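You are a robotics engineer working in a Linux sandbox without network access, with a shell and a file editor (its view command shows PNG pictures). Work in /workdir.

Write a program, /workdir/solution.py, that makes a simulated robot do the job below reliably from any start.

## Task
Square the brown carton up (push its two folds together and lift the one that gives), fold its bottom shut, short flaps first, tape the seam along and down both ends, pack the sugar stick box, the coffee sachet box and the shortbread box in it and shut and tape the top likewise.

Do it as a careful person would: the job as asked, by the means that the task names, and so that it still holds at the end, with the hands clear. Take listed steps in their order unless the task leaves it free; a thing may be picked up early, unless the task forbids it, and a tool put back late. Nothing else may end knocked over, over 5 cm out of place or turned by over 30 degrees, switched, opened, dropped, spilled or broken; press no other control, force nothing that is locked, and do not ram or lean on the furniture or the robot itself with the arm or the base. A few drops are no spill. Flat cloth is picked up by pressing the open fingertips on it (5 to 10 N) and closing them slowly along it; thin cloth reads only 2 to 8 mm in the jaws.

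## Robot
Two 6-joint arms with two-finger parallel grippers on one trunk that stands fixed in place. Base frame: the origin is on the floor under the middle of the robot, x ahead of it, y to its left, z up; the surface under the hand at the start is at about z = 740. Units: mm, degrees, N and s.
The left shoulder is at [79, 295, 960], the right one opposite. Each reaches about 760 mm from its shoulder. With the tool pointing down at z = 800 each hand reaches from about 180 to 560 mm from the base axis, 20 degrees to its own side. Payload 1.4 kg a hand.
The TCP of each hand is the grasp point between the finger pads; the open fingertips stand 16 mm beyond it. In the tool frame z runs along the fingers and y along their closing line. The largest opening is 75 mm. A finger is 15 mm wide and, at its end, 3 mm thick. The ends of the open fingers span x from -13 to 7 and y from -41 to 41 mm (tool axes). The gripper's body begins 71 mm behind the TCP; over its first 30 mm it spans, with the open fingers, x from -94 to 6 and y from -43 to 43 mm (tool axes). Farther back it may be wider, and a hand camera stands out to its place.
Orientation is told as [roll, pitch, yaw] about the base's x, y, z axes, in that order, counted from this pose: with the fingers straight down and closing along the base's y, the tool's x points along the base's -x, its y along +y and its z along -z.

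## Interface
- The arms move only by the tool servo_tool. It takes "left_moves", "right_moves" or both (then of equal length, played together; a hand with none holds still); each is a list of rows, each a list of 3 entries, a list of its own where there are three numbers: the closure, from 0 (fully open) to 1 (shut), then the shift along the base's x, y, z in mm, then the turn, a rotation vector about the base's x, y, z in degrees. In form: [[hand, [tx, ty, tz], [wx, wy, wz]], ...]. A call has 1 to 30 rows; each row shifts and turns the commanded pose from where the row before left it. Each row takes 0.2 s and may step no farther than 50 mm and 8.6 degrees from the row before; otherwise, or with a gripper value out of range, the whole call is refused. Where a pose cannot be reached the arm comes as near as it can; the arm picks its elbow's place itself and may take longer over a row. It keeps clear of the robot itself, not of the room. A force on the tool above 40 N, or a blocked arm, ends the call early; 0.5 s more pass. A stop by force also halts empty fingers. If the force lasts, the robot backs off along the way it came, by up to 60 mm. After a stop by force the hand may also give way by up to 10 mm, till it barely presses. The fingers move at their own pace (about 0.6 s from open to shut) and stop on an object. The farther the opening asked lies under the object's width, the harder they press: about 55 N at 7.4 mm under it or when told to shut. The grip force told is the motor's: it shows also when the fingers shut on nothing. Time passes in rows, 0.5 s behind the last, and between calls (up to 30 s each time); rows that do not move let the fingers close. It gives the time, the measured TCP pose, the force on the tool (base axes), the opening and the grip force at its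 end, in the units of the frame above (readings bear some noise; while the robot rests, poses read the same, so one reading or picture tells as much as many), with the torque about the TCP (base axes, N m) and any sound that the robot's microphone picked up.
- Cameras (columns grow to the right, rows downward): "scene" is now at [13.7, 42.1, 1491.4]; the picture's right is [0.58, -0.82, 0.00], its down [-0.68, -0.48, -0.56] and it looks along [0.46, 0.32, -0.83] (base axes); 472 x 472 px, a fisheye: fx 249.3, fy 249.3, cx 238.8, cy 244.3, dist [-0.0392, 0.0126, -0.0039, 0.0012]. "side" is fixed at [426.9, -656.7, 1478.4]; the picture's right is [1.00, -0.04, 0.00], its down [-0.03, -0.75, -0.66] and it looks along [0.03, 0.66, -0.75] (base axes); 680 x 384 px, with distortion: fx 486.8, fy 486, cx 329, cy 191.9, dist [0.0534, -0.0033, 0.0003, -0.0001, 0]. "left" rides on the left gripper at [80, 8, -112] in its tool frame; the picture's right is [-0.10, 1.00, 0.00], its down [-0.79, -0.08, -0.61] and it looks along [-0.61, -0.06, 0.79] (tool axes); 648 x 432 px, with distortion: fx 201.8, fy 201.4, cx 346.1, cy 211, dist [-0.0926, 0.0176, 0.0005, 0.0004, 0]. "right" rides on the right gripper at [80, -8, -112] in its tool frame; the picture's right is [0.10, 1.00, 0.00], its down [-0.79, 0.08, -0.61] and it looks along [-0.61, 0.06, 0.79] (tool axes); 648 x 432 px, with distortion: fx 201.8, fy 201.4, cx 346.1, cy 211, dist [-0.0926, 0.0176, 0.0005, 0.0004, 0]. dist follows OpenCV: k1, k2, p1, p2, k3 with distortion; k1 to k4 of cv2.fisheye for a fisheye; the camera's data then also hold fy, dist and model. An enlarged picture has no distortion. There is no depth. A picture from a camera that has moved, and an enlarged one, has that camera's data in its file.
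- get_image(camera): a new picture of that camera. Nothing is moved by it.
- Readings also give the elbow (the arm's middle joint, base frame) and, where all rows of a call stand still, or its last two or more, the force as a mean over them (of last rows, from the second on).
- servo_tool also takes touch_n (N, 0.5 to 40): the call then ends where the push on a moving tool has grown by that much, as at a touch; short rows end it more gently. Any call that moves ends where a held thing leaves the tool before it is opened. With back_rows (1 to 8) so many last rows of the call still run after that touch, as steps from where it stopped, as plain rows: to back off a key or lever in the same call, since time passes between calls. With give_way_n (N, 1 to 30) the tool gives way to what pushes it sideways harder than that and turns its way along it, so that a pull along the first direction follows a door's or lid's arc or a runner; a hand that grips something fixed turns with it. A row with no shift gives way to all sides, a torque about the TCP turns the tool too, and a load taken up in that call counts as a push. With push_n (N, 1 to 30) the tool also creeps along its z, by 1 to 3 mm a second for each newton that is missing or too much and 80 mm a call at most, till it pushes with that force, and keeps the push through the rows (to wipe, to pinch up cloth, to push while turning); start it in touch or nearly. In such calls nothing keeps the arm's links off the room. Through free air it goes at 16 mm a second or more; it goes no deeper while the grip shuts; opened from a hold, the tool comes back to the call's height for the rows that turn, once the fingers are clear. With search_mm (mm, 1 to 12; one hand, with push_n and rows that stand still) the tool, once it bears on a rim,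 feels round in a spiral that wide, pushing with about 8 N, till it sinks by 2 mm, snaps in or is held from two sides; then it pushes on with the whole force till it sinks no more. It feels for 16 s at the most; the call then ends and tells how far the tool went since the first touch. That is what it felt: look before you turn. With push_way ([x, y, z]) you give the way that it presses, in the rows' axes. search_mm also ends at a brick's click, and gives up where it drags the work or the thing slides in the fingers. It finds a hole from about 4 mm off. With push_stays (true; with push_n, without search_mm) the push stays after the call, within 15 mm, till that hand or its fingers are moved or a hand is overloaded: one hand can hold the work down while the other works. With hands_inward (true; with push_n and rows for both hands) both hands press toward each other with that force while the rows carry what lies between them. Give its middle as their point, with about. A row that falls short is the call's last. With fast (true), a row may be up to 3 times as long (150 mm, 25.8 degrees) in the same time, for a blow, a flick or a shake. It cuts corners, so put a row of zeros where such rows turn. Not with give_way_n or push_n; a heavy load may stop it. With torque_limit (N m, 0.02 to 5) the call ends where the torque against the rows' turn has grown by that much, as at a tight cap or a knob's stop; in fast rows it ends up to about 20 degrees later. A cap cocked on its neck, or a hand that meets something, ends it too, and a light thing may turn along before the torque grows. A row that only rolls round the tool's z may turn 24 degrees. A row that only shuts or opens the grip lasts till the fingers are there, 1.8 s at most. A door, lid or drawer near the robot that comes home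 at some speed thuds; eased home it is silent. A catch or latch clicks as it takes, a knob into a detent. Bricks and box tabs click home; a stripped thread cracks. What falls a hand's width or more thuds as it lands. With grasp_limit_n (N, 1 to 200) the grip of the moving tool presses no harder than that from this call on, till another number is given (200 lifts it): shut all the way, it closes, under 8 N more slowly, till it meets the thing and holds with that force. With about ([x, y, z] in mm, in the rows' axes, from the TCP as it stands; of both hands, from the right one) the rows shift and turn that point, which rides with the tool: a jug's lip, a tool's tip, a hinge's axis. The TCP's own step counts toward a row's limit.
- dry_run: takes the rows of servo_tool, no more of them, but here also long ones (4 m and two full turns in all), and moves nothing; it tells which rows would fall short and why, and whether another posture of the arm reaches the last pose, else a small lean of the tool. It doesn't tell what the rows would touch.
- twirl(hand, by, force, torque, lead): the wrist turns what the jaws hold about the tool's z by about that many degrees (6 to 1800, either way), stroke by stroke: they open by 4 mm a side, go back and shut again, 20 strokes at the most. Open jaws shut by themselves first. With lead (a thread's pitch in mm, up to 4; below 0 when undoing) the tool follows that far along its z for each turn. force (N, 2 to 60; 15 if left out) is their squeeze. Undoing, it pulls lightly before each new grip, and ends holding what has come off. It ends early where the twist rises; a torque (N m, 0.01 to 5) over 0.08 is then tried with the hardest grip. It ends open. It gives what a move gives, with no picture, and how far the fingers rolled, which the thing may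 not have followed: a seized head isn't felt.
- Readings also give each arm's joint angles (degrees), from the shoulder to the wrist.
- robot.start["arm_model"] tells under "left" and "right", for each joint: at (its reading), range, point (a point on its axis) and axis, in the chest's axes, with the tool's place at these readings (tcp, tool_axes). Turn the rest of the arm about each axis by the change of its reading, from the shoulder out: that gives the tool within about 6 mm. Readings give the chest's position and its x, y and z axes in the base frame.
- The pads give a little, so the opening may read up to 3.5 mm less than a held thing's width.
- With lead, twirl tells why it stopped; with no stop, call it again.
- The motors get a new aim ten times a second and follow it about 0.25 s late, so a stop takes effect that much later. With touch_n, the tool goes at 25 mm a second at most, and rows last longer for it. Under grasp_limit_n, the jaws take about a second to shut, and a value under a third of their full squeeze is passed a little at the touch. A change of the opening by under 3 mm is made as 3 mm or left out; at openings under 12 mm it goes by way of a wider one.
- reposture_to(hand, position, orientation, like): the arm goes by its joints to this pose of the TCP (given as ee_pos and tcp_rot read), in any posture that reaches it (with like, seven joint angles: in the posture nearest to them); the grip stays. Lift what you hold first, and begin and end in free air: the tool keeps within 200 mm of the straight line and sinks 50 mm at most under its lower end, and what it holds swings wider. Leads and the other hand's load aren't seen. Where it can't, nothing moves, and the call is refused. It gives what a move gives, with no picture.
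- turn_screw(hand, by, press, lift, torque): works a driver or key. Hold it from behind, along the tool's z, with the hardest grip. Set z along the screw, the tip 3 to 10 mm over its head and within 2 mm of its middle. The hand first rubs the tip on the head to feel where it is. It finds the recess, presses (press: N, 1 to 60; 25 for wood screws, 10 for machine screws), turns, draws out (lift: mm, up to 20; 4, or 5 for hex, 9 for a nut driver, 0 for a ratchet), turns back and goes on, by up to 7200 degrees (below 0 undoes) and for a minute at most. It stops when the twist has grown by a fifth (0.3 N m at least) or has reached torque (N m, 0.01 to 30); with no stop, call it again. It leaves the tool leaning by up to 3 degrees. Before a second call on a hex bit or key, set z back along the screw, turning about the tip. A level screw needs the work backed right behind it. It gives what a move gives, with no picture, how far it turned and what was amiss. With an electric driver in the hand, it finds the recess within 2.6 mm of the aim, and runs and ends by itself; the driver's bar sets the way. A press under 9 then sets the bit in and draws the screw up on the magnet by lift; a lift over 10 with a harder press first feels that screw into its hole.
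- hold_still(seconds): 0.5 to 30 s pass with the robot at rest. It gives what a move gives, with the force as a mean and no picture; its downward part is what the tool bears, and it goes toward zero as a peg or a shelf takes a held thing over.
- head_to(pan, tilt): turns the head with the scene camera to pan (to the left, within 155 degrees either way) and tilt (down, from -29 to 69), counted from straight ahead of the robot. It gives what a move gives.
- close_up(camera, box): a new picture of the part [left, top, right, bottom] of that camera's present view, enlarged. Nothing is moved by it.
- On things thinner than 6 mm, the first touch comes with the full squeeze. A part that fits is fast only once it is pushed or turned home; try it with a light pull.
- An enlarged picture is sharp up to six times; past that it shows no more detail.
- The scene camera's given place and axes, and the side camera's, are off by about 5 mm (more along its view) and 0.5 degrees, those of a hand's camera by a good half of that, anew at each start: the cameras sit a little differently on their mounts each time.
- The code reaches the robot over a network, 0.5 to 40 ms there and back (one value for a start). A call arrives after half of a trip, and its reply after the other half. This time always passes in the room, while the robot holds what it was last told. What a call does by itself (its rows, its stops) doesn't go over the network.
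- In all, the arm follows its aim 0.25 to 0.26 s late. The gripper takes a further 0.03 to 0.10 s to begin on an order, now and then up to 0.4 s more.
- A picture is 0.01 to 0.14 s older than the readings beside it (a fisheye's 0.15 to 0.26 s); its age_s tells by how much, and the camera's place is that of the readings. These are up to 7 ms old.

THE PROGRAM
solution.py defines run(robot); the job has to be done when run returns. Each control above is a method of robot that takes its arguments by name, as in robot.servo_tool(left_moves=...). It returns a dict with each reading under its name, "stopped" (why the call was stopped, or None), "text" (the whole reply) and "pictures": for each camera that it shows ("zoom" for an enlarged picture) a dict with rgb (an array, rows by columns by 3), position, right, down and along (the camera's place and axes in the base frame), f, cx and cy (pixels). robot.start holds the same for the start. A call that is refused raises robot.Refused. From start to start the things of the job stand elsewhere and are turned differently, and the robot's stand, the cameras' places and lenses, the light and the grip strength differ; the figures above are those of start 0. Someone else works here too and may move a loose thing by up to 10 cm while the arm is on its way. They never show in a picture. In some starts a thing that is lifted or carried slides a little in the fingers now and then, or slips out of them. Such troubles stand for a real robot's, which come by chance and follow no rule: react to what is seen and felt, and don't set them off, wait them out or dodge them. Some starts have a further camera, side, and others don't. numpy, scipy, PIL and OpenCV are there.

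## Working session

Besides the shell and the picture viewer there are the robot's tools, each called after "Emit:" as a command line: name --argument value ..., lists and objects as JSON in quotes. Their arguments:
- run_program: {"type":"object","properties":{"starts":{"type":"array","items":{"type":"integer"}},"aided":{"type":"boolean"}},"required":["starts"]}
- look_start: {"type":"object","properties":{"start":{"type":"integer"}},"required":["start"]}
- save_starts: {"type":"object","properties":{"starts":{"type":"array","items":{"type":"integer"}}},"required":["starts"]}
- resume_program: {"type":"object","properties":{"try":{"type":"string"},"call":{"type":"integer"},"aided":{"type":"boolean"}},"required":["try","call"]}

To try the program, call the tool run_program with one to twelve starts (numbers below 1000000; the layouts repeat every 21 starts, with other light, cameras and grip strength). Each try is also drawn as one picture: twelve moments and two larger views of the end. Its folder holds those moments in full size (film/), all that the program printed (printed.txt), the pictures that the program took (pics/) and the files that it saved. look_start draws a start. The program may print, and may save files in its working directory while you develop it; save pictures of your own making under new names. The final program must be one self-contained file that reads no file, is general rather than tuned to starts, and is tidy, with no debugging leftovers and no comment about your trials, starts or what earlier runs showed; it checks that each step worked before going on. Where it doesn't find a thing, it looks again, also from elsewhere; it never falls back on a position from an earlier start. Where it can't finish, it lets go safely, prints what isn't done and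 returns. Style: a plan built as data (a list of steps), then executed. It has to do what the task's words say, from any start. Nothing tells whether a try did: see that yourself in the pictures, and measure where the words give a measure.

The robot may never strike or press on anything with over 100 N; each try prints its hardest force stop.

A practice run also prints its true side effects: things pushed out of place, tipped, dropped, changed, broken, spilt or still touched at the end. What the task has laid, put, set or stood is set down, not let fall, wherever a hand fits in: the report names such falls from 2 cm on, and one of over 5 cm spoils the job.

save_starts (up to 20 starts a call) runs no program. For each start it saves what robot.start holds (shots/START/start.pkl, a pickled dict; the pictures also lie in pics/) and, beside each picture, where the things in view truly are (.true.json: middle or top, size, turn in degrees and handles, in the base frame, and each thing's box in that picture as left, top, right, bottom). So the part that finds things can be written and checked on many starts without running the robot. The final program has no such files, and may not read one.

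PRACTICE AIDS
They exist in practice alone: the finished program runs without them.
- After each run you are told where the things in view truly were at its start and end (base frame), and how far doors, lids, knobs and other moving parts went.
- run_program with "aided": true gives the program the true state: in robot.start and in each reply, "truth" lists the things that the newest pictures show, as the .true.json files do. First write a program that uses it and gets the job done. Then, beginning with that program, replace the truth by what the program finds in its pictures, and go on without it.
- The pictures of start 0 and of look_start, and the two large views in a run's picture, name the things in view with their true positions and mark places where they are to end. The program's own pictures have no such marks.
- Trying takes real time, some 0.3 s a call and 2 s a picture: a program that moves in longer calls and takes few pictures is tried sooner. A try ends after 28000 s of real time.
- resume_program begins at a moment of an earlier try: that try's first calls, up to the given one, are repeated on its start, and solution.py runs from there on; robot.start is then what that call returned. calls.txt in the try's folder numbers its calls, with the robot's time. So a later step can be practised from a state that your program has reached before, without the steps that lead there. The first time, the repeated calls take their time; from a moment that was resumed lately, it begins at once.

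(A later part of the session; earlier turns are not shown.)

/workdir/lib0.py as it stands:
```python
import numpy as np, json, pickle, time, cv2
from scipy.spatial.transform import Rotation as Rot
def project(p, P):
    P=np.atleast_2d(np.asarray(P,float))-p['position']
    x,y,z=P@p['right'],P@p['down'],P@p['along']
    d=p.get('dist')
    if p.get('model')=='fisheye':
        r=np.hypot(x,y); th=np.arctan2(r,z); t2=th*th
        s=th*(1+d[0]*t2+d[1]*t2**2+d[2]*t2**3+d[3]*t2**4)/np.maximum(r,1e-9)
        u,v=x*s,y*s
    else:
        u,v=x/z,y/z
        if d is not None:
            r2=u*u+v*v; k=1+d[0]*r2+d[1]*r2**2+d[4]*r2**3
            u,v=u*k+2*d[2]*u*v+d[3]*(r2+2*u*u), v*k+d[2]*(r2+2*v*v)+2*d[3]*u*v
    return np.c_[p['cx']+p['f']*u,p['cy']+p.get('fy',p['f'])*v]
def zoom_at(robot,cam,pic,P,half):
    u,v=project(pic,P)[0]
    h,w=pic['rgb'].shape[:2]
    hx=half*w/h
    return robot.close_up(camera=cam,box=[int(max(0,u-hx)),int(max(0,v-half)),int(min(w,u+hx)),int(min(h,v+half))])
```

```bash
cd /workdir && cat src/e_job.py
```

```text
# ---------------------------------------------------------------- the job

def close_to(pose, other, distance=10.0, angle=5.0):
    return np.linalg.norm(pose.p - other.p) < distance and np.linalg.norm(turn_between(pose.R, other.R)) < angle


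def wedge(carton, pitch, lean):
    """Fingers coming down from over the carton's left end, closing across it."""
    return rot(carton.a, pitch) @ rot(carton.n, -lean) @ pointing(-Z, -carton.a)


def on_left_flap(carton, angle, force=0.0, gap=0.0):
    radius, pitch, lean = lookup(angle, [(30, 64, 10, 45), (60, 62, 8, 42), (90, 62, 5, 36), (120, 64, 2, 30), (150, 70, 0, 26)])
    return pressing(carton.flap('left'), angle, radius, 0 * Z, wedge(carton, pitch, lean), force, gap)


def on_right_flap(carton, angle, force=0.0, gap=0.0):
    tilt, offset = lookup(angle, [(20, 34, 36), (100, 26, 44)])
    return pressing(carton.flap('right'), angle, 62, offset * carton.n, tilted(carton.yaw + 105, tilt, -30), force, gap)


def on_front_flap(carton, angle, force=0.0, gap=0.0):
    return pressing(carton.flap('front'), angle, 58, 60 * carton.a, tilted(carton.yaw + 115, 42), force, gap)


def on_back_flap(carton, angle, force=0.0, gap=0.0):
    """Open jaws, the farther finger on the back flap and the nearer one over the front flap."""
    flap, radius, spot = carton.flap('back'), np.interp(angle, (30, 90), (62, 48)), np.array([0, 38, 14.0])
    point = flap.hinge - 75 * carton.a + radius * flap.along(angle) + (4 + gap) * flap.outward(angle)
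    return placed(point, wedge(carton, 0, 52), spot, OPEN).pushing(-flap.outward(angle) * force * 72 / radius, spot)


def over_both_flaps(carton):
    return placed(carton.on_top(-75, 0, 7), wedge(carton, -4, 42), grip=OPEN)


def by_long_flap(carton, side, angle=0.0):
    offset, slant = (-94, 66) if side == 'front' else (-86, 60)
    return pinching(carton.flap(side), angle, offset * carton.a, slant * carton.a)


def by_right_flap(carton, angle=0.0):
    return pinching(carton.flap('right'), angle, 0 * Z, 35 * carton.n)


def box_grasp(box, way, lean):
    """Jaws across a box, the fingers leaning along it, one way or the other."""
    along = way * box.axes[:, 0]
    R = rot(np.cross(Z, along), -lean) @ pointing(-Z, -along)
    return Pose(box.centre + (box.size[2] / 2 - 8) * Z - 8 * along, R, OPEN)


def on_box(arm, point, force=0 * Z):
    """One fingertip's edge on top of a box, the arm stretched as need be."""
    R = arm.eased(touching(point, -Z, tilted(heading(point - arm.base), 25, -55 * arm.sign)), TIP, 12).R
    return touching(point, -Z, R).pushing(force)


STATION = (420.0, -55.0, -45.0)
PACKING_LEAN = 18
# where each box goes: across the carton, height over its floor, and how far the hand leans off the wall
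PACKING = {'sugar stick box': (37, 0, 8), 'coffee sachet box': (-37, 0, -8), 'shortbread box': (-14, 39, 0)}


class Job:
    def __init__(self, robot):
        self.body = Body(robot)
        self.left, self.right = self.body.arms
        self.go, self.move = self.body.go, self.body.move
        self.eyes = Eyes(self.body)
        self.carton = self.gun = self.gun_home = self.room = self.station = None
        self.goods, self.packed = {}, {}

    # ------------------------------------------------------------ looking and getting there

    def obstacles(self):
        things = [self.gun, *self.goods.values(), *(self.room.fixtures if self.room else [])]
        return [box for box in things if box is not None] + (self.carton.panels() if self.carton else [])

    def travel(self, arm, goal):
        self.body.travel(arm, goal, self.obstacles())

    def park(self, *arms):
        for arm in arms or self.body.arms:
            goal = Pose(np.array([260, -520.0 * arm.sign, 980]), tilted(-25 * arm.sign, 25), OPEN)
            if not close_to(arm.pose, goal):
                self.travel(arm, goal)

    def see_carton(self):
        self.carton = self.eyes.carton(self.carton)
        return self.carton

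    def see_gun(self):
        self.gun = self.eyes.gun(self.gun)
        return self.gun

    def see_goods(self):
        self.goods = self.eyes.goods([name for name in GOODS if name not in self.packed], self.goods)
        return self.goods

    def approach(self, see, poses):
        """Bring hands to their poses by a thing, and follow it if it has been moved meanwhile."""
        for _ in range(5):
            thing = see()
            behind = {arm: pose for arm, pose in poses(thing).items() if not close_to(arm.pose, pose, 15, 7)}
            if not behind:
                return thing
            for arm, pose in behind.items():
                self.travel(arm, pose)
        raise Trouble('the thing does not stay in its place')

    def settle(self, arm, pose):
        """Correct the aim until the hand has really got to a pose; gives the correction."""
        shift = np.zeros(3)
        for _ in range(3):
            self.go(arm, pose.shifted(shift), step=12)
            error = pose.p - self.body.measured(arm).p
            if np.linalg.norm(error) < 4:
                break
            if np.linalg.norm(error) > 30:
                raise Trouble(f'the {arm.side} hand is held back')
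            shift = shift + error
        return shift

    # ------------------------------------------------------------ holding flaps

    def shut_on_flap(self, arm, *path):
        try:
            self.go(arm, *path, grasp_limit_n=200)
        except Slipped:
            self.go(arm, path[-1], step=10)
        if not 1.2 < self.body.opening(arm) < 6:
            raise Trouble(f'the {arm.side} hand has not got the flap')

    def take_flap(self, arm, pose):
        self.go(arm, pose.backed(70).gripping(OPEN), pose.gripping(OPEN))
        self.shut_on_flap(arm, pose.gripping(HALF), pose)

    def leave_flap(self, arm, back=80):
        pose = arm.pose.relaxed().gripping(0.55)
        self.go(arm, arm.pose.relaxed(), pose, pose, pose.backed(back))

    def bend(self, arm, grasp, start, end):
        self.go(arm, *[grasp(angle) for angle in np.linspace(start, end, 6)[1:]], turn=4.5)

    # ------------------------------------------------------------ steps

    def survey(self):
        self.park()
        self.room = self.eyes.room()
        self.see_carton()
        self.see_goods()
        self.gun_home = self.see_gun()
        self.station = (max(STATION[0], self.room.front + 110), *STATION[1:])

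    def best_grasp(self, box, leans, others):
        """The way and lean at which the left hand takes a box best, or None."""
        left, rated = self.left, []
        for way, lean in ((way, lean) for lean in leans for way in (1, -1)):
            pose = box_grasp(box, way, lean)
            reach = min(left.margin(pose.shifted(height * Z)) for height in (0, 70))
            if reach > 6:
                room = left.clearance([left.joints(pose)], OPEN, others, np.array([[0, 0, 0, 0]]))[0]
                rated.append((min(reach, 20) + 3 * min(room, 6) - abs(lean - PACKING_LEAN) / 10, room, way, lean))
        return max(rated)[2:] if rated and max(rated)[1] > -6 else None

    def others(self, name):
        return [box for box in self.obstacles() if box is not self.goods[name]]

    def work_space(self):
        """Boxes that cover the table where the carton is going to be handled."""
        start, end = np.array([self.carton.x, self.carton.y, self.carton.yaw]), np.array(self.station)
        if self.carton.corner < 60:
            start[:2] -= WIDTH / 2 * self.carton.a[:2]
        return [on_table(*(start + (end - start) * k), (LENGTH + 50, 280, 100)) for k in (0, .5, 1)]

    def well_placed(self, box, others):
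        return (min(space.distance(box.points(4)).min() for space in self.work_space()) > 0
                and self.best_grasp(box, [PACKING_LEAN], others) is not None)

    def free_places(self, name):
        """Places for a box where it is out of the way and easy to take, the nearest first."""
        box, others, places = self.goods[name], self.others(name), []
        for x in np.arange(self.room.front + 50, 600, 25):
            for y in np.arange(100, self.room.left - 50, 25):
                for yaw in (0, -45, -90, 45):
                    place = on_table(x, y, yaw, box.size)
                    roomy = on_table(x, y, yaw, box.size + [30, 75, 0]).points(5)
                    corners = place.points()
                    if (corners[:, 0].min() > self.room.front + 20 and corners[:, 1].max() < self.room.left - 20
                            and all(other.distance(roomy).min() > 0 for other in others)):
                        places.append(place)
        places.sort(key=lambda place: np.linalg.norm(place.centre - box.centre))
        return (place for place in places if self.well_placed(replace(place, size=place.size + [30, 30, 0]), others))

    def take_box(self, name, leans):
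        """Lift a box with the left hand; gives the way and lean of the grasp."""
        left = self.left

        def grasp(goods):
            choice = self.best_grasp(goods[name], leans, self.others(name))
            if choice is None:
                raise Trouble(f'the {name} cannot be taken where it is')
            return choice

        goods = self.approach(self.see_goods, lambda goods: {left: box_grasp(goods[name], *grasp(goods)).shifted(70 * Z)})
        box, choice = goods[name], grasp(goods)
        pose = box_grasp(box, *choice)
        self.go(left, pose.shifted(45 * Z), pose, step=14)
        self.go(left, pose.gripping(SHUT), grasp_limit_n=35)
        if abs(self.body.opening(left) + 2 - box.size[1]) > 6:
            self.go(left, pose, pose, pose.shifted(70 * Z))
            raise Trouble(f'the left hand has not got the {name}')
        balls = box.centre + np.outer((-40, 0, 40), box.axes[:, 0])
        left.load = np.c_[(balls - pose.p) @ pose.R, [28] * 3]
        left.weight, left.mass_centre = GOODS_WEIGHT, left.load[1, :3]
        del self.goods[name]
        self.go(left, left.bearing(pose.gripping(SHUT).shifted(70 * Z)), step=15)
        return choice

    def set_box_down(self, pose, width):
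        left = self.left
        pose = pose.gripping(SHUT)
        shift = self.settle(left, left.bearing(pose.shifted(45 * Z)))
        self.go(left, left.bearing(pose.shifted(shift + 10 * Z)), pose.shifted(shift * [1, 1, 0] - 3 * Z), step=8)
        left.load, left.weight = np.zeros((0, 4)), 0.0
        pose = pose.gripping(1 - (width + 11) / JAWS)
        self.go(left, pose, pose, pose.shifted(45 * Z), step=12)

    def carry_aside(self, name, place):
        left = self.left
        _, lean = self.take_box(name, (PACKING_LEAN, 30, 42, 6))
        poses = [box_grasp(place, way, lean) for way in (1, -1)]
        pose = max(poses, key=lambda pose: min(left.margin(pose), left.margin(pose.shifted(70 * Z))))
        self.travel(left, pose.gripping(SHUT).shifted(70 * Z))
        self.set_box_down(pose, place.size[1])
        self.goods[name] = place

    def drag_nearer(self, name):
        """Draw a box that is out of reach toward the left arm by a fingertip on its top."""
        def plan(goods):
            box, others, rated = goods[name], self.others(name), []
            for arm in self.body.arms:
                for way in (1, -1):
                    start = box.centre + way * (box.size[0] / 2 - 26) * box.axes[:, 0] + box.size[2] / 2 * Z
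                    if min(arm.margin(on_box(arm, start + height * Z)) for height in (0, 50)) < 6:
                        continue
                    for direction in heading(self.left.base - start) + np.arange(-75, 76, 15):
                        for length in (60, 110, 160):
                            end = start + length * toward(direction)
                            swept = on_table(*((start + end) / 2)[:2], direction, (length + 70, 70, 20)).points(6)
                            if arm.margin(on_box(arm, end)) > 6 and all(other.distance(swept).min() > 0 for other in others):
                                cost = max(np.linalg.norm((end - self.left.base)[:2]), 470) + length / 10
                                rated.append((cost - 20 * way * box.axes[:, 0] @ toward(direction), arm, start, end))
            if not rated:
                raise Trouble(f'the {name} is out of reach')
            return min(rated, key=lambda option: option[0])[1:]

        def waiting(goods):
            arm, start, _ = plan(goods)
            return {arm: on_box(arm, start + 50 * Z)}

        arm, start, end = plan(self.approach(self.see_goods, waiting))
        pull = -8 * Z + 3 * unit(end - start)
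        self.go(arm, on_box(arm, start + 8 * Z), on_box(arm, start, -8 * Z), step=9)
        self.go(arm, *[on_box(arm, start + (end - start) * k, pull) for k in (.05, .3, .6, 1)], step=12)
        self.go(arm, on_box(arm, end), on_box(arm, end + 50 * Z))

    def tidy_goods(self):
        """Move the goods that are in the carton's way or out of reach."""
        for _ in range(12):
            goods = self.see_goods()
            astray = [name for name, box in goods.items() if not self.well_placed(box, self.others(name))]
            if not astray:
                return
            astray.sort(key=lambda name: np.linalg.norm(goods[name].centre - self.left.base))
            name = next((name for name in astray if self.best_grasp(goods[name], (PACKING_LEAN, 30, 42, 6), self.others(name))), None)
            if name is None:
                self.drag_nearer(astray[0])
            else:
                place = next(self.free_places(name), None)
                if place is None:
                    raise Trouble(f'there is no room for the {name}')
                self.carry_aside(name, place)
            self.park()
        raise Trouble('the goods are not ready')

    def pack(self, name):
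        left, (across, height, roll) = self.left, PACKING[name]
        self.take_box(name, [PACKING_LEAN])
        carton = self.see_carton()
        size, R = GOODS[name], wedge(carton, 0, PACKING_LEAN)

        def over(u, n, t, roll=0.0):
            return left.eased(Pose(carton.at(u, n, t), rot(carton.a, roll) @ R), spare=12)

        depth = -SHORT_HINGE + BOARD / 2 + height + size[2] - 8 + abs(roll) * .45
        entry = [over(5, 0, 195), over(15, 0, 140), over(30, 0, 100), over(36, across * .5, depth + 65, roll * .5)]
        self.travel(left, entry[0])
        self.go(left, *map(left.bearing, entry[1:]), step=14)
        self.set_box_down(over(38, across, depth, roll), size[1])
        self.go(left, *[pose.gripping(left.pose.grip) for pose in entry[:0:-1]], over(5, 0, 175).gripping(left.pose.grip), step=16)
        self.packed[name] = True
        self.park()

    def square_up(self):
        """Push the two folds together, lift the one that gives, and crease the tube well past square."""
        left, right = self.left, self.right

        def hands(carton):
            a, away = carton.a, np.cross(Z, carton.a)
            stop = carton.at(-LENGTH / 2 - WIDTH / 2 * cos_sin(carton.corner)[0]) * [1, 1, 0] + TABLE * Z
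            upright = pointing(-Z, -away)
< truncated lines 316-322 >
...TH + 25) * carton.a + 35 * Z, -Z, R)}

        carton = self.approach(self.see_carton, waiting)
        a, away = carton.a, np.cross(Z, carton.a)
        stop, backing, R = hands(carton)
        lifter = touching(stop + (LENGTH + WIDTH + 5) * a, -Z, R)
        self.move({left: [backing.shifted(-22 * a).pushing(-4 * Z), backing.shifted(4 * a).pushing(3 * (a - Z))],
                   right: [lifter.shifted(20 * a).pushing(-3 * Z), lifter.pushing(-3 * a - 2 * Z)]}, step=8)
        self.go(left, backing.shifted(4 * a).pushing(3 * a - 14 * Z), step=8)
        backing = replace(backing, p=self.body.measured(left).p)
        lifter = replace(lifter, p=self.body.measured(right).p)
        spot = np.array([0, 5, 4.0])
        hinge = lifter.p + R @ spot - WIDTH * a - 8.5 * Z
        for force, lift in ((12, 10), (18, 15), (23, 19), (26, 23), (26, 33)):
            self.move({left: [backing.pushing(0.7 * force * a - 14 * Z)] * 3,
                       right: [lifter.shifted(lift * Z).pushing(-force * a, spot)] * 3}, step=10)

        def fold(angle):
            c, s = cos_sin(angle)
            return hinge + WIDTH * (a * c + Z * s)

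        def raising(angle):
            force, = lookup(angle, [(13, 8), (30, 5), (60, 4), (90, 2)])
            return placed(fold(angle) + 2 * Z, R, spot).pushing(unit(stop - fold(angle)) * force, spot)

        def creasing(angle, share, down, side):
            axes = rot(a, 33 * share ** .7) @ rot(away, -41 * share + max(0, angle - 90) / 4) @ R
            contact = spot + share * np.array([0, 1, -6])
            place = fold(angle) + BOARD * cos_sin(angle)[1] * a + 2 * Z
            return placed(place, axes, contact).pushing(-side * cos_sin(angle)[1] * a - down * Z, contact)

        self.move({left: [backing.pushing(7 * a - 10 * Z), backing.pushing(3 * a - 6 * Z)],
                   right: [raising(angle) for angle in range(16, 47, 5)]}, step=12)
        if (self.body.measured(right).p - right.pose.p) @ a > 22:
            self.go(right, *[placed(fold(angle) + 25 * a, R, spot) for angle in (45, 30, 15, 5)], step=12)
            raise Trouble('the fold did not give')
        self.go(right, *[raising(angle) for angle in range(50, 91, 5)], step=15)
        self.go(right, *[creasing(90, k, 2 + 6 * k * k, 2.5) for k in np.linspace(.1, 1, 10)], step=10)
        self.go(left, backing.shifted(10 * Z - 12 * a), backing.shifted(100 * Z - 60 * a), step=15)
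        self.carton = replace(carton, corner=135.0, **dict(zip('xy', stop + (LENGTH / 2 - 60) * a)))
        self.park(left)
        self.go(right, *[creasing(angle, 1, 8, 2.5) for angle in np.linspace(90, 140, 10)], step=10)
        self.body.wait(20)
        self.go(right, *[creasing(angle, 1, 3.5, 1) for angle in np.linspace(140, 95, 8)], step=10)
        self.go(right, right.pose.relaxed().shifted(40 * a + 50 * Z), step=12)
        self.carton = replace(carton, corner=92.0, **dict(zip('xy', stop + LENGTH / 2 * a)))
        self.park(right)
        if not 72 < self.see_carton().corner < 112:
            raise Trouble('the carton does not stay square')

    def stand_up(self):
        """Hook the lying carton by its upper flap and stand it with that end up."""
        left, hooked = self.left, 35.0

        def grasp(carton):
            return pinching(carton.flap('back'), 0, -30 * carton.a, 55 * carton.a)

        def tipped(carton, by):
            """The carton tipped about its far edge, and drawn a little nearer."""
            c, s = cos_sin(by)
            shift = np.cross(Z, carton.a) * (carton.foot * (1 - c) + (WIDTH / 2 + BOARD) * s - by / 2)
            return replace(carton, x=carton.x + shift[0], y=carton.y + shift[1], tip=90 - by)

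        def under(carton, by):
            """The lower finger under the flap."""
            R = grasp(tipped(carton, hooked)).R
            return Pose(grasp(tipped(carton, by)).p + np.interp(by, (0, hooked), (-12, JAWS / 2 - 4)) * R[:, 1], R, OPEN)

        carton = self.approach(self.see_carton, lambda carton: {left: under(carton, 0).backed(75)})
        self.go(left, under(carton, 0).backed(70), *[under(carton, by) for by in np.linspace(0, hooked, 5)], step=14)
        start = tipped(carton, hooked)
        pose = grasp(start)
        self.shut_on_flap(left, *[pose.shifted((1 - k) * (JAWS / 2 - 4) * pose.R[:, 1]).gripping(k) for k in np.linspace(.15, 1, 7)])
        end = replace(carton, tip=0.0, **dict(zip(('x', 'y', 'yaw'), self.station)))
        path = []
        for k in np.linspace(0, 1, 9)[1:]:
            between = replace(start, **{key: getattr(start, key) * (1 - k) + getattr(end, key) * k for key in ('x', 'y', 'yaw', 'tip')})
            path.append(grasp(between).shifted(22 * min(1, 4 * k) * Z).pushing(1.2 * Z))
        self.go(left, *path, step=20, turn=4)
        self.go(left, grasp(end), step=8)
        self.leave_flap(left)
        self.carton = end
        self.park()
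        if self.see_carton().tip:
            raise Trouble('the carton does not stand')

    def move_gun(self, goal):
        """Carry the gun low over the table to another place."""
        right = self.right
        gun = self.approach(self.see_gun, lambda gun: {right: gun_grasp(gun, FROM_BEHIND).backed(80).gripping(OPEN)})
        self.take_gun(gun, FROM_BEHIND)
        end = gun_grasp(goal, FROM_BEHIND)
        self.go(right, right.bearing(right.pose.shifted(15 * Z)), right.bearing(end.shifted(15 * Z)), end, turn=5)
        self.leave_gun(goal)

    def take_gun(self, gun, hold):
        right, pose = self.right, gun_grasp(gun, hold)
        self.go(right, pose.backed(70).gripping(OPEN), pose.gripping(OPEN))
        self.go(right, pose.gripping(HALF), pose, grasp_limit_n=200)
        if not 17 < self.body.opening(right) < 28:
            raise Trouble('the right hand has not got the gun')
        right.load = np.c_[in_hand(GUN_BALLS[:, :3], hold), GUN_BALLS[:, 3]]
        right.weight, right.mass_centre, self.gun = GUN_WEIGHT, in_hand(GUN_MASS, hold), None

    def leave_gun(self, place):
        right, pose = self.right, self.right.pose.relaxed().gripping(0.2)
        self.go(right, pose, pose, pose.shifted(80 * Z))
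        right.load, right.weight, self.gun = np.zeros((0, 4)), 0.0, place

    def gun_stand(self):
        x, y, _ = self.station
        return on_table(x + 35, -422, 55, GUN_SIZE)

    def lay_gun_ready(self):
        self.move_gun(self.gun_stand())
        self.park()

    def put_gun_back(self):
        self.move_gun(self.gun_home)
        self.park()

    def fold_left_flap(self):
        """Bring the carton to its place, and bend the left flap in so far that it stays shut."""
        left, right = self.left, self.right
        carton = self.approach(self.see_carton, lambda carton: {left: by_long_flap(carton, 'back').backed(75).gripping(OPEN)})
        self.take_flap(left, by_long_flap(carton, 'back'))
        carton = self.carton = replace(carton, corner=90.0, **dict(zip(('x', 'y', 'yaw'), self.station)))
        self.go(left, by_long_flap(carton, 'back', -4), step=10, turn=3)
        self.travel(right, by_right_flap(carton).backed(75).gripping(OPEN))
        self.take_flap(right, by_right_flap(carton))
        self.bend(right, lambda angle: by_right_flap(carton, angle), 0, 22)
        carton.flaps = dict(carton.flaps, right=22.0)
        self.leave_flap(left)
        self.travel(left, on_left_flap(carton, 0, 0, 35))
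        self.go(left, *[on_left_flap(carton, *stage) for stage in ((0, 0, 4), (5, 2), (15, 5), (30, 5))], step=8)
        carton.flaps['left'] = 146.0
        self.go(left, *[on_left_flap(carton, angle, 5) for angle in np.linspace(40, 146, 11)], step=10)
        self.body.wait(15)
        self.go(left, *[on_left_flap(carton, angle, 0, 4) for angle in np.linspace(146, 80, 5)],
                on_left_flap(carton, 60, 0, 30), on_left_flap(carton, 30, 0, 50), step=12)
        carton.flaps['left'] = 86.0

    def fold_right_flap(self):
        """Hold the right flap down until the front flap has come over it."""
        left, right, carton = self.left, self.right, self.carton
        self.travel(left, by_long_flap(carton, 'front').backed(90).gripping(OPEN))
        self.take_flap(left, by_long_flap(carton, 'front'))
        self.bend(right, lambda angle: by_right_flap(carton, angle), 22, 10)
        self.leave_flap(right, 60)
        carton.flaps['right'] = 10.0
        self.travel(right, on_right_flap(carton, 10, 0, 28))
        self.go(right, *[on_right_flap(carton, *stage) for stage in ((10, 0, 4), (15, 2), (25, 5))], step=8)
        carton.flaps['right'] = 100.0
        self.go(right, *[on_right_flap(carton, angle, 5) for angle in np.linspace(35, 100, 7)], step=10)
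        self.body.wait(8)
        self.bend(left, lambda angle: by_long_flap(carton, 'front', angle), 0, 55)
        self.go(right, on_right_flap(carton, 90, 0, 4), on_right_flap(carton, 90, 0, 4).shifted(70 * Z + 15 * carton.n), step=15)
        carton.flaps.update(right=86.0, front=55.0)

    def fold_long_flaps(self):
        """Press the front flap down, then the back one; the left hand ends up holding both."""
        left, right, carton = self.left, self.right, self.carton
        self.travel(right, on_front_flap(carton, 50, 0, 35))
        self.go(right, on_front_flap(carton, 55, 0, 6), on_front_flap(carton, 57, 2), step=15)
        self.leave_flap(left, 65)
        carton.flaps['front'] = 90.0
        self.go(right, *[on_front_flap(carton, *stage) for stage in ((65, 5), (75, 6), (90, 6), (90, 12))], step=8)
        self.travel(left, by_long_flap(carton, 'back').backed(90).gripping(OPEN))
        self.take_flap(left, by_long_flap(carton, 'back'))
        self.bend(left, lambda angle: by_long_flap(carton, 'back', angle), 0, 62)
        self.body.wait(4)
        self.bend(left, lambda angle: by_long_flap(carton, 'back', angle), 62, 35)
        carton.flaps['back'] = 34.0
        self.leave_flap(left, 90)
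        self.travel(left, on_back_flap(carton, 32, 0, 22))
        carton.flaps['back'] = 90.0
        self.go(left, *[on_back_flap(carton, *stage) for stage in ((35, 4), (50, 6), (70, 6), (90, 6))], step=8)
        self.go(left, left.firmly(over_both_flaps(carton), -Z))
        self.go(right, on_front_flap(carton, 80, 0, 20), on_front_flap(carton, 60, 0, 40), step=25)

    def tape_seam(self):
        """Draw tape up the right end, along the seam and down the left end."""
        left, right = self.left, self.right
        gun = self.approach(self.see_gun, lambda gun: {right: gun_grasp(gun, FROM_AHEAD).backed(80).gripping(OPEN)})
        self.take_gun(gun, FROM_AHEAD)
        self.go(right, *[right.bearing(right.pose.shifted(height * Z)) for height in (40, 90)])
        carton = self.carton
        a, n, end = carton.a, carton.n, LENGTH / 2 + BOARD + ROLLER_RADIUS
        spot = in_hand(GUN_ROLLER, FROM_AHEAD)

        def roller(u, above, lean, force=0 * Z):
            return right.bearing(placed(carton.on_top(u, 0, above), hanging(-a, lean) @ FROM_AHEAD, spot)).pushing(force, spot)

        self.travel(right, roller(end + 45, -40, 5))
        self.go(right, roller(end + 45, -40, 5))
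        carton = self.see_carton()
        a, n = carton.a, carton.n
        spot = self.eyes.roller(spot)
        self.go(right, roller(end + 18, -40, 5), roller(end, -40, 5), roller(end, -40, 5, -4.2 * a), step=8)
        self.go(right, roller(end, 6, 5, -4.2 * a), step=6)
        self.go(right, roller(end, 16, 7), roller(end - 4, 28, 12), roller(117, 26, 18), step=8)
        self.go(right, *[roller(u, 16, lean, -6 * Z) for u, lean in ((117, 18), (74, 22), (44, 25))], step=8)
        lifted = over_both_flaps(carton)
        hold = placed(carton.on_top(-30, 68, 3), tilted(carton.yaw - 45, 52, -45))
        self.go(left, lifted.shifted(-35 * a), lifted.shifted(40 * n - 70 * a + 20 * Z).gripping(HALF),
                hold.shifted(70 * n - 60 * a + 35 * Z), hold.shifted(20 * n + 35 * Z), hold.shifted(15 * Z),
                left.firmly(hold, -Z), step=25)
        self.go(right, roller(-36, 16, 35, -6 * Z), roller(-118, 16, 48, -6 * Z), step=8)
        self.go(right, roller(-121, 20, 50), roller(-end, 16, 52), roller(-end, 0, 54), roller(-end + 5, -2, 54, 5 * a), step=8)
        self.go(right, roller(-end + 5, -46, 54, 5 * a), step=5)
        self.go(right, roller(-end + 5, -46, 35, 3 * a), turn=3)
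        self.go(right, roller(-end - 30, -46, 35), step=8)
        self.go(left, hold.shifted(15 * Z), hold.shifted(70 * n - 60 * a + 35 * Z))
        self.park(left)
        stand = self.gun_stand()
        pose = gun_grasp(stand, FROM_AHEAD)
        self.travel(right, pose.shifted(90 * Z))
        self.go(right, right.bearing(pose.shifted(25 * Z)), pose.shifted(2 * Z), step=15)
        self.leave_gun(stand)
        self.park()

    def lay_down(self):
        """Squeeze the taped carton by its ends and tip it over backward, its open end toward the robot."""
        left, right = self.left, self.right

        def squeezing(carton, back, height, force=0.0, gap=0.0):
            point = carton.at(0, back - 50) * [1, 1, 0] + (TABLE + height) * Z
            axes = {left: tilted(carton.yaw - 42, 62, 30), right: tilted(carton.yaw + 112, 60, 75)}
            return {arm: touching(point + arm.sign * (LENGTH / 2 + BOARD + gap) * carton.a, -arm.sign * carton.a, R)
                    .pushing(force * (Z / 15 - arm.sign * carton.a)) for arm, R in axes.items()}

        def follow(stations, step):
            poses = [squeezing(carton, *station) for station in stations]
            self.move({arm: [pose[arm] for pose in poses] for arm in (left, right)}, step=step)

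        carton = self.approach(self.see_carton, lambda carton: squeezing(carton, 0, 122, 0, 40))
        follow([(0, 122, 0, 4), (0, 122, 10)], 8)
        follow([(5, 175, 10), (15, 200, 10), (25, 200, 10), (35, 185, 10), (60, 135, 10)], 6)
        follow([(60, 138), (60, 148, 0, 40)], 8)
        middle = carton.at(0, 15)
        self.carton = Carton(middle[0], middle[1], carton.yaw, tip=90.0, floored=True)
        self.park()
        if self.see_carton().tip != 90:
            raise Trouble('the carton has not tipped over')


PLAN = [
    ('look round', Job.survey),
    ('set the goods ready', Job.tidy_goods),
    ('square the carton up', Job.square_up),
    ('stand it bottom up', Job.stand_up),
    ('lay the tape gun ready', Job.lay_gun_ready),
    ('fold the left bottom flap', Job.fold_left_flap),
    ('fold the right bottom flap', Job.fold_right_flap),
    ('fold the long bottom flaps', Job.fold_long_flaps),
    ('tape the bottom', Job.tape_seam),
    ('lay the carton down', Job.lay_down),
    ('stand it upright', Job.stand_up),
    *[(f'pack the {name}', Job.pack, name) for name in GOODS],
    ('fold the left top flap', Job.fold_left_flap),
    ('fold the right top flap', Job.fold_right_flap),
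    ('fold the long top flaps', Job.fold_long_flaps),
    ('tape the top', Job.tape_seam),
    ('put the tape gun back', Job.put_gun_back),
]
```

```bash
cd /workdir && cat src/f_run.py src/dev_hook.py build.py
```

```text
def run(robot):
    job = Job(robot)
    for name, step, *arguments in PLAN:
        try:
            step(job, *arguments)
        except Trouble as trouble:
            print(f'Could not {name}: {trouble}')
            return
# ======== development only
import sys,pickle,warnings,types,traceback
warnings.simplefilter('ignore'); np.set_printoptions(precision=1,suppress=True,linewidth=200)
sys.path.insert(0,'/workdir')
from lib0 import project as _project
EDGE=dict(enumerate([(250,735),(260,520),(200,600),(245,530),(295,440),(330,530),(240,600),(210,620),(340,470),(205,500),(265,550),(225,520),(300,520),(205,600),(340,540),(270,500),(270,500),(200,520),(230,600),(215,600),(270,460)]))
D=types.SimpleNamespace(n=0,T={},job=None,looks=[],states={},start=None)
def note(reply):
    for t in reply.get('truth',[]): D.T[t['name'].replace('brown carton ','')]=dict(t,n=D.n)
def true_carton(guess=None):
    T=D.T; g=lambda k:np.array(T[k]['centre'],float)
    if not all(k in T for k in ('right wall','left wall','back wall','brown carton')): return None
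    a=unit(g('right wall')-g('left wall')); C=(g('right wall')+g('left wall'))/2
    d=g('back wall')-g('brown carton'); t=np.array(T['back wall']['axis'],float); corner=T['right wall']['now']
    if 'back top flap' in T and 'back bottom flap' in T: t=unit(np.array(T['back top flap']['pivot'])-T['back bottom flap']['pivot'])
    a=np.array(T['back top flap']['axis'],float) if 'back top flap' in T else a
    a=unit(a)*np.sign(a@toward(-65)); yaw=heading(a); floored=guess.floored if guess else False
    end='top' if floored else 'bottom'; t=unit(g('back '+end+' flap') if 0 else np.array(T['back '+end+' flap']['pivot'])-g('back wall'))
    tip=np.degrees(np.arctan2(-t@np.cross(Z,a),t[2])); n=np.cross(t,a)
    if (g('back wall')-g('brown carton'))@n<0: d=-d
    if abs(corner-90)>1.5 and (d@a>0)!=(corner<90): corner=180-corner
    flaps={}
    for k in SIDES:
        f=T.get(f'{k} {end} flap')
        if f:
            v=g(k+' wall' if k!='front' else 'brown carton')-C
            if k in('left','right'): side='right' if v@a>0 else 'left'
            else: side='back' if v@n>0 else 'front'
            flaps[side]=f['now']
    c=Carton(C[0],C[1],yaw,tip,corner,floored,dict(dict.fromkeys(SIDES,0.),**flaps)); c.z=C[2]; c.roll=np.degrees(np.arcsin(a[2])); return c
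def cstr(c):
    if c is None: return '?'
    return f"({c.x:.0f},{c.y:.0f}) yaw {c.yaw:.0f}"+(f" tip {c.tip:.0f}" if abs(c.tip)>1.5 else '')+(f" roll {c.roll:.0f}" if abs(getattr(c,'roll',0))>1.5 else '')+(f" dz {c.z-c.centre[2]:.0f}" if abs(getattr(c,'z',c.centre[2])-c.centre[2])>3 else '')+(f" al {c.corner:.0f}" if abs(c.corner-90)>2.5 else '')+' '+' '.join(f'{k[0]}{v:.0f}' for k,v in c.flaps.items() if abs(v)>1.5)
def true_box(name,size):
    t=D.T[name]; return on_table(*t['centre'][:2],t['yaw'],size)
def record(kind,pic,guess):
    b=D.job.body; D.looks.append(dict(kind=kind,n=D.n,pic={k:v for k,v in pic.items() if k!='rgb'},truth={k:v for k,v in D.T.items() if v['n']==D.n},guess=plain(guess),reading={k:v for k,v in b.reading.items() if k not in('pictures','truth','text')},load=[a.load for a in b.arms],step=D.step))
    pickle.dump(D.looks,open('looks.pkl','wb'))
def plain(x):
    if isinstance(x,dict): return {k:plain(v) for k,v in x.items()}
    if isinstance(x,list): return [plain(v) for v in x]
    if hasattr(x,'__dataclass_fields__'): return ('__',type(x).__name__,{k:plain(getattr(x,k)) for k in x.__dataclass_fields__})
    return x
def unplain(x):
    if isinstance(x,dict): return {k:unplain(v) for k,v in x.items()}
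    if isinstance(x,list): return [unplain(v) for v in x]
    if isinstance(x,tuple) and len(x)==3 and isinstance(x[0],str) and x[0]=='__': return globals()[x[1]](**unplain(x[2]))
    return x
@dataclass
class TrueRoom:
    front: float
    left: float
    fixtures: list
class TruthEyes:
    def __init__(s,body): s.body=body; s.view=None
    def shot(s,kind,P,half,guess):
        if s.view is None:
            s.body.call('head_to',pan=-8,tilt=52); s.view=s.body.call('get_image',camera='scene')['pictures']['scene']; record('view',s.view,None)
        u,v=_project(s.view,P)[0]; u,v=np.clip([u,v],half,472-half)
        record(kind,s.body.call('close_up',camera='scene',box=[int(u-half),int(v-half),int(u+half),int(v+half)])['pictures']['zoom'],guess)
    def room(s):
        s.shot('room',[500,-80,740],190,None); c=np.array(D.T['left wall']['centre'])
        import json,glob
        best=min((np.linalg.norm(np.array(t['centre'])-c),k) for k in range(21) for f in glob.glob(f'/workdir/shots/{k}/pics/*.true.json') for t in json.load(open(f))['things'] if t['name']=='brown carton left wall')
        return TrueRoom(*EDGE[best[1]],[])
    def carton(s,guess):
        s.shot('carton',guess.centre if guess else [450,-180,740],85 if guess else 120,guess); c=true_carton(guess)
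        return Carton(c.x,c.y,c.yaw,90. if c.tip>45 else 0.,c.corner,c.floored,c.flaps)
    def goods(s,names,guess):
        s.shot('goods',[500,150,740],115,guess); return {k:true_box(k,GOODS[k]) for k in names}
    def gun(s,guess):
        s.shot('gun',guess.centre if guess else [520,-500,760],60 if guess else 90,guess); return true_box('red tape gun',GUN_SIZE)
    def roller(s,spot):
        m=s.body.measured(s.body.right); s.shot('roller',m.p+m.R@spot*.7,60,spot); t=D.T['red tape gun']; G=m.R@FROM_AHEAD.T
        P=m.p+in_hand(np.array([[u,v,w] for u,v,w,r in GUN_BALLS]),FROM_AHEAD)@m.R.T; est=m.p+m.R@in_hand(0*Z,FROM_AHEAD); d=np.array(t['centre'])-est; c=D.job.carton
        print('    gun centre true-read (u,n,z)',d@c.axes,'low',t['foot_top_z'][0]-(m.p+m.R@spot)[2]+12,{k:v for k,v in t.items() if k in('yaw','tilt')})
        return spot+m.R.T@(c.axes@eval(OPT.get('roller','[9,9,7]')))
if OPT.get('eyes','truth')=='truth': Eyes=TruthEyes
_call=Body.call
def call(s,name,**k):
    D.n+=1; r=_call(s,name,**k); note(r); return r
Body.call=call
_move=Body.move
def move(s,paths,**k):
    f=sys._getframe(1); names=[]
    while f:
        if f.f_code.co_name not in('go','move','travel','run','<module>') and f.f_code.co_filename==move.__code__.co_filename: names.append(f'{f.f_code.co_name}:{f.f_lineno}')
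        f=f.f_back
    s.sounds0=len(s.sounds)
    try: _move(s,paths,**k)
    except Trouble as e: print('  !!',D.n,names[:2],e); raise
    if any(n.split(':')[0] in OPT.get('v','').split(',') for n in names) and 'park' not in str(names):
        print('  ',D.n,names[0],cstr(true_carton(D.job.carton)),*[f'e{a.side[0]}{(s.measured(a).p-a.pose.p).round()}' for a in paths],s.sounds[s.sounds0:].replace('heard:',''))
Body.move=move
def run(robot):
    note(robot.start); job=D.job=Job(robot); first=0; D.n=0; D.step=''
    if 'resume' in OPT:
        tr,n=OPT['resume'].split(':'); S=pickle.load(open(f'/workdir/runs/{tr}/states.pkl','rb')); D.states={k:v for k,v in S.items() if k<=int(n)}; st=unplain(S[int(n)]); D.n=int(n); first=st['next']; D.T=dict(st['T'],**D.T)
        job.__dict__.update(st['job']); job.eyes.__dict__.update(st['eyes'])
        for a,x in zip(job.body.arms,st['arms']): a.__dict__.update(x)
    for i,(name,step,*arguments) in list(enumerate(PLAN))[first:int(OPT.get('upto',99))]:
        D.step=name
        try: step(job,*arguments)
        except Trouble as trouble:
            print(f'FAILED {name}: {trouble} |',D.n,cstr(true_carton(job.carton))); return
        except Exception: traceback.print_exc(file=sys.stdout); return
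        c=true_carton(job.carton); extra=''
        if name.startswith('pack') and c: t=D.T[arguments[0]]; extra=f"{(np.array(t['centre'])-c.centre)@c.axes} yaw {wrapped(t['yaw']-c.yaw,180):.0f} tilt {t['tilt']}"
        print(f'{i} #{D.n} t={job.body.reading["time_s"]:.0f} {name}:',cstr(c),extra,job.body.sounds.replace('heard:','') if OPT.get('v') is None else ''); job.body.sounds=''
        D.states[D.n]=plain(dict(next=i+1,T=dict(D.T),job={k:v for k,v in job.__dict__.items() if k not in('body','left','right','go','move','eyes')},eyes={k:v for k,v in job.eyes.__dict__.items() if k!='body'},arms=[dict(a.__dict__) for a in job.body.arms]))
        pickle.dump(D.states,open('states.pkl','wb'))
import sys
parts=['a_geom','b_arms','c_things','d_eyes','e_job']
def source(extra=()):
    import os
    return ''.join(open(f'/workdir/src/{p}.py').read() for p in parts+list(extra) if os.path.exists(f'/workdir/src/{p}.py'))
if __name__=='__main__':
    # build.py final | build.py dev [k=v ...]
    if sys.argv[1]=='final': s=source(['f_run'])
    else: s=source(['f_run'])+'\n\nOPT='+repr(dict(a.split('=',1) for a in sys.argv[2:]))+'\n'+open('/workdir/src/dev_hook.py').read()
    open('/workdir/solution.py','w').write(s)
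```

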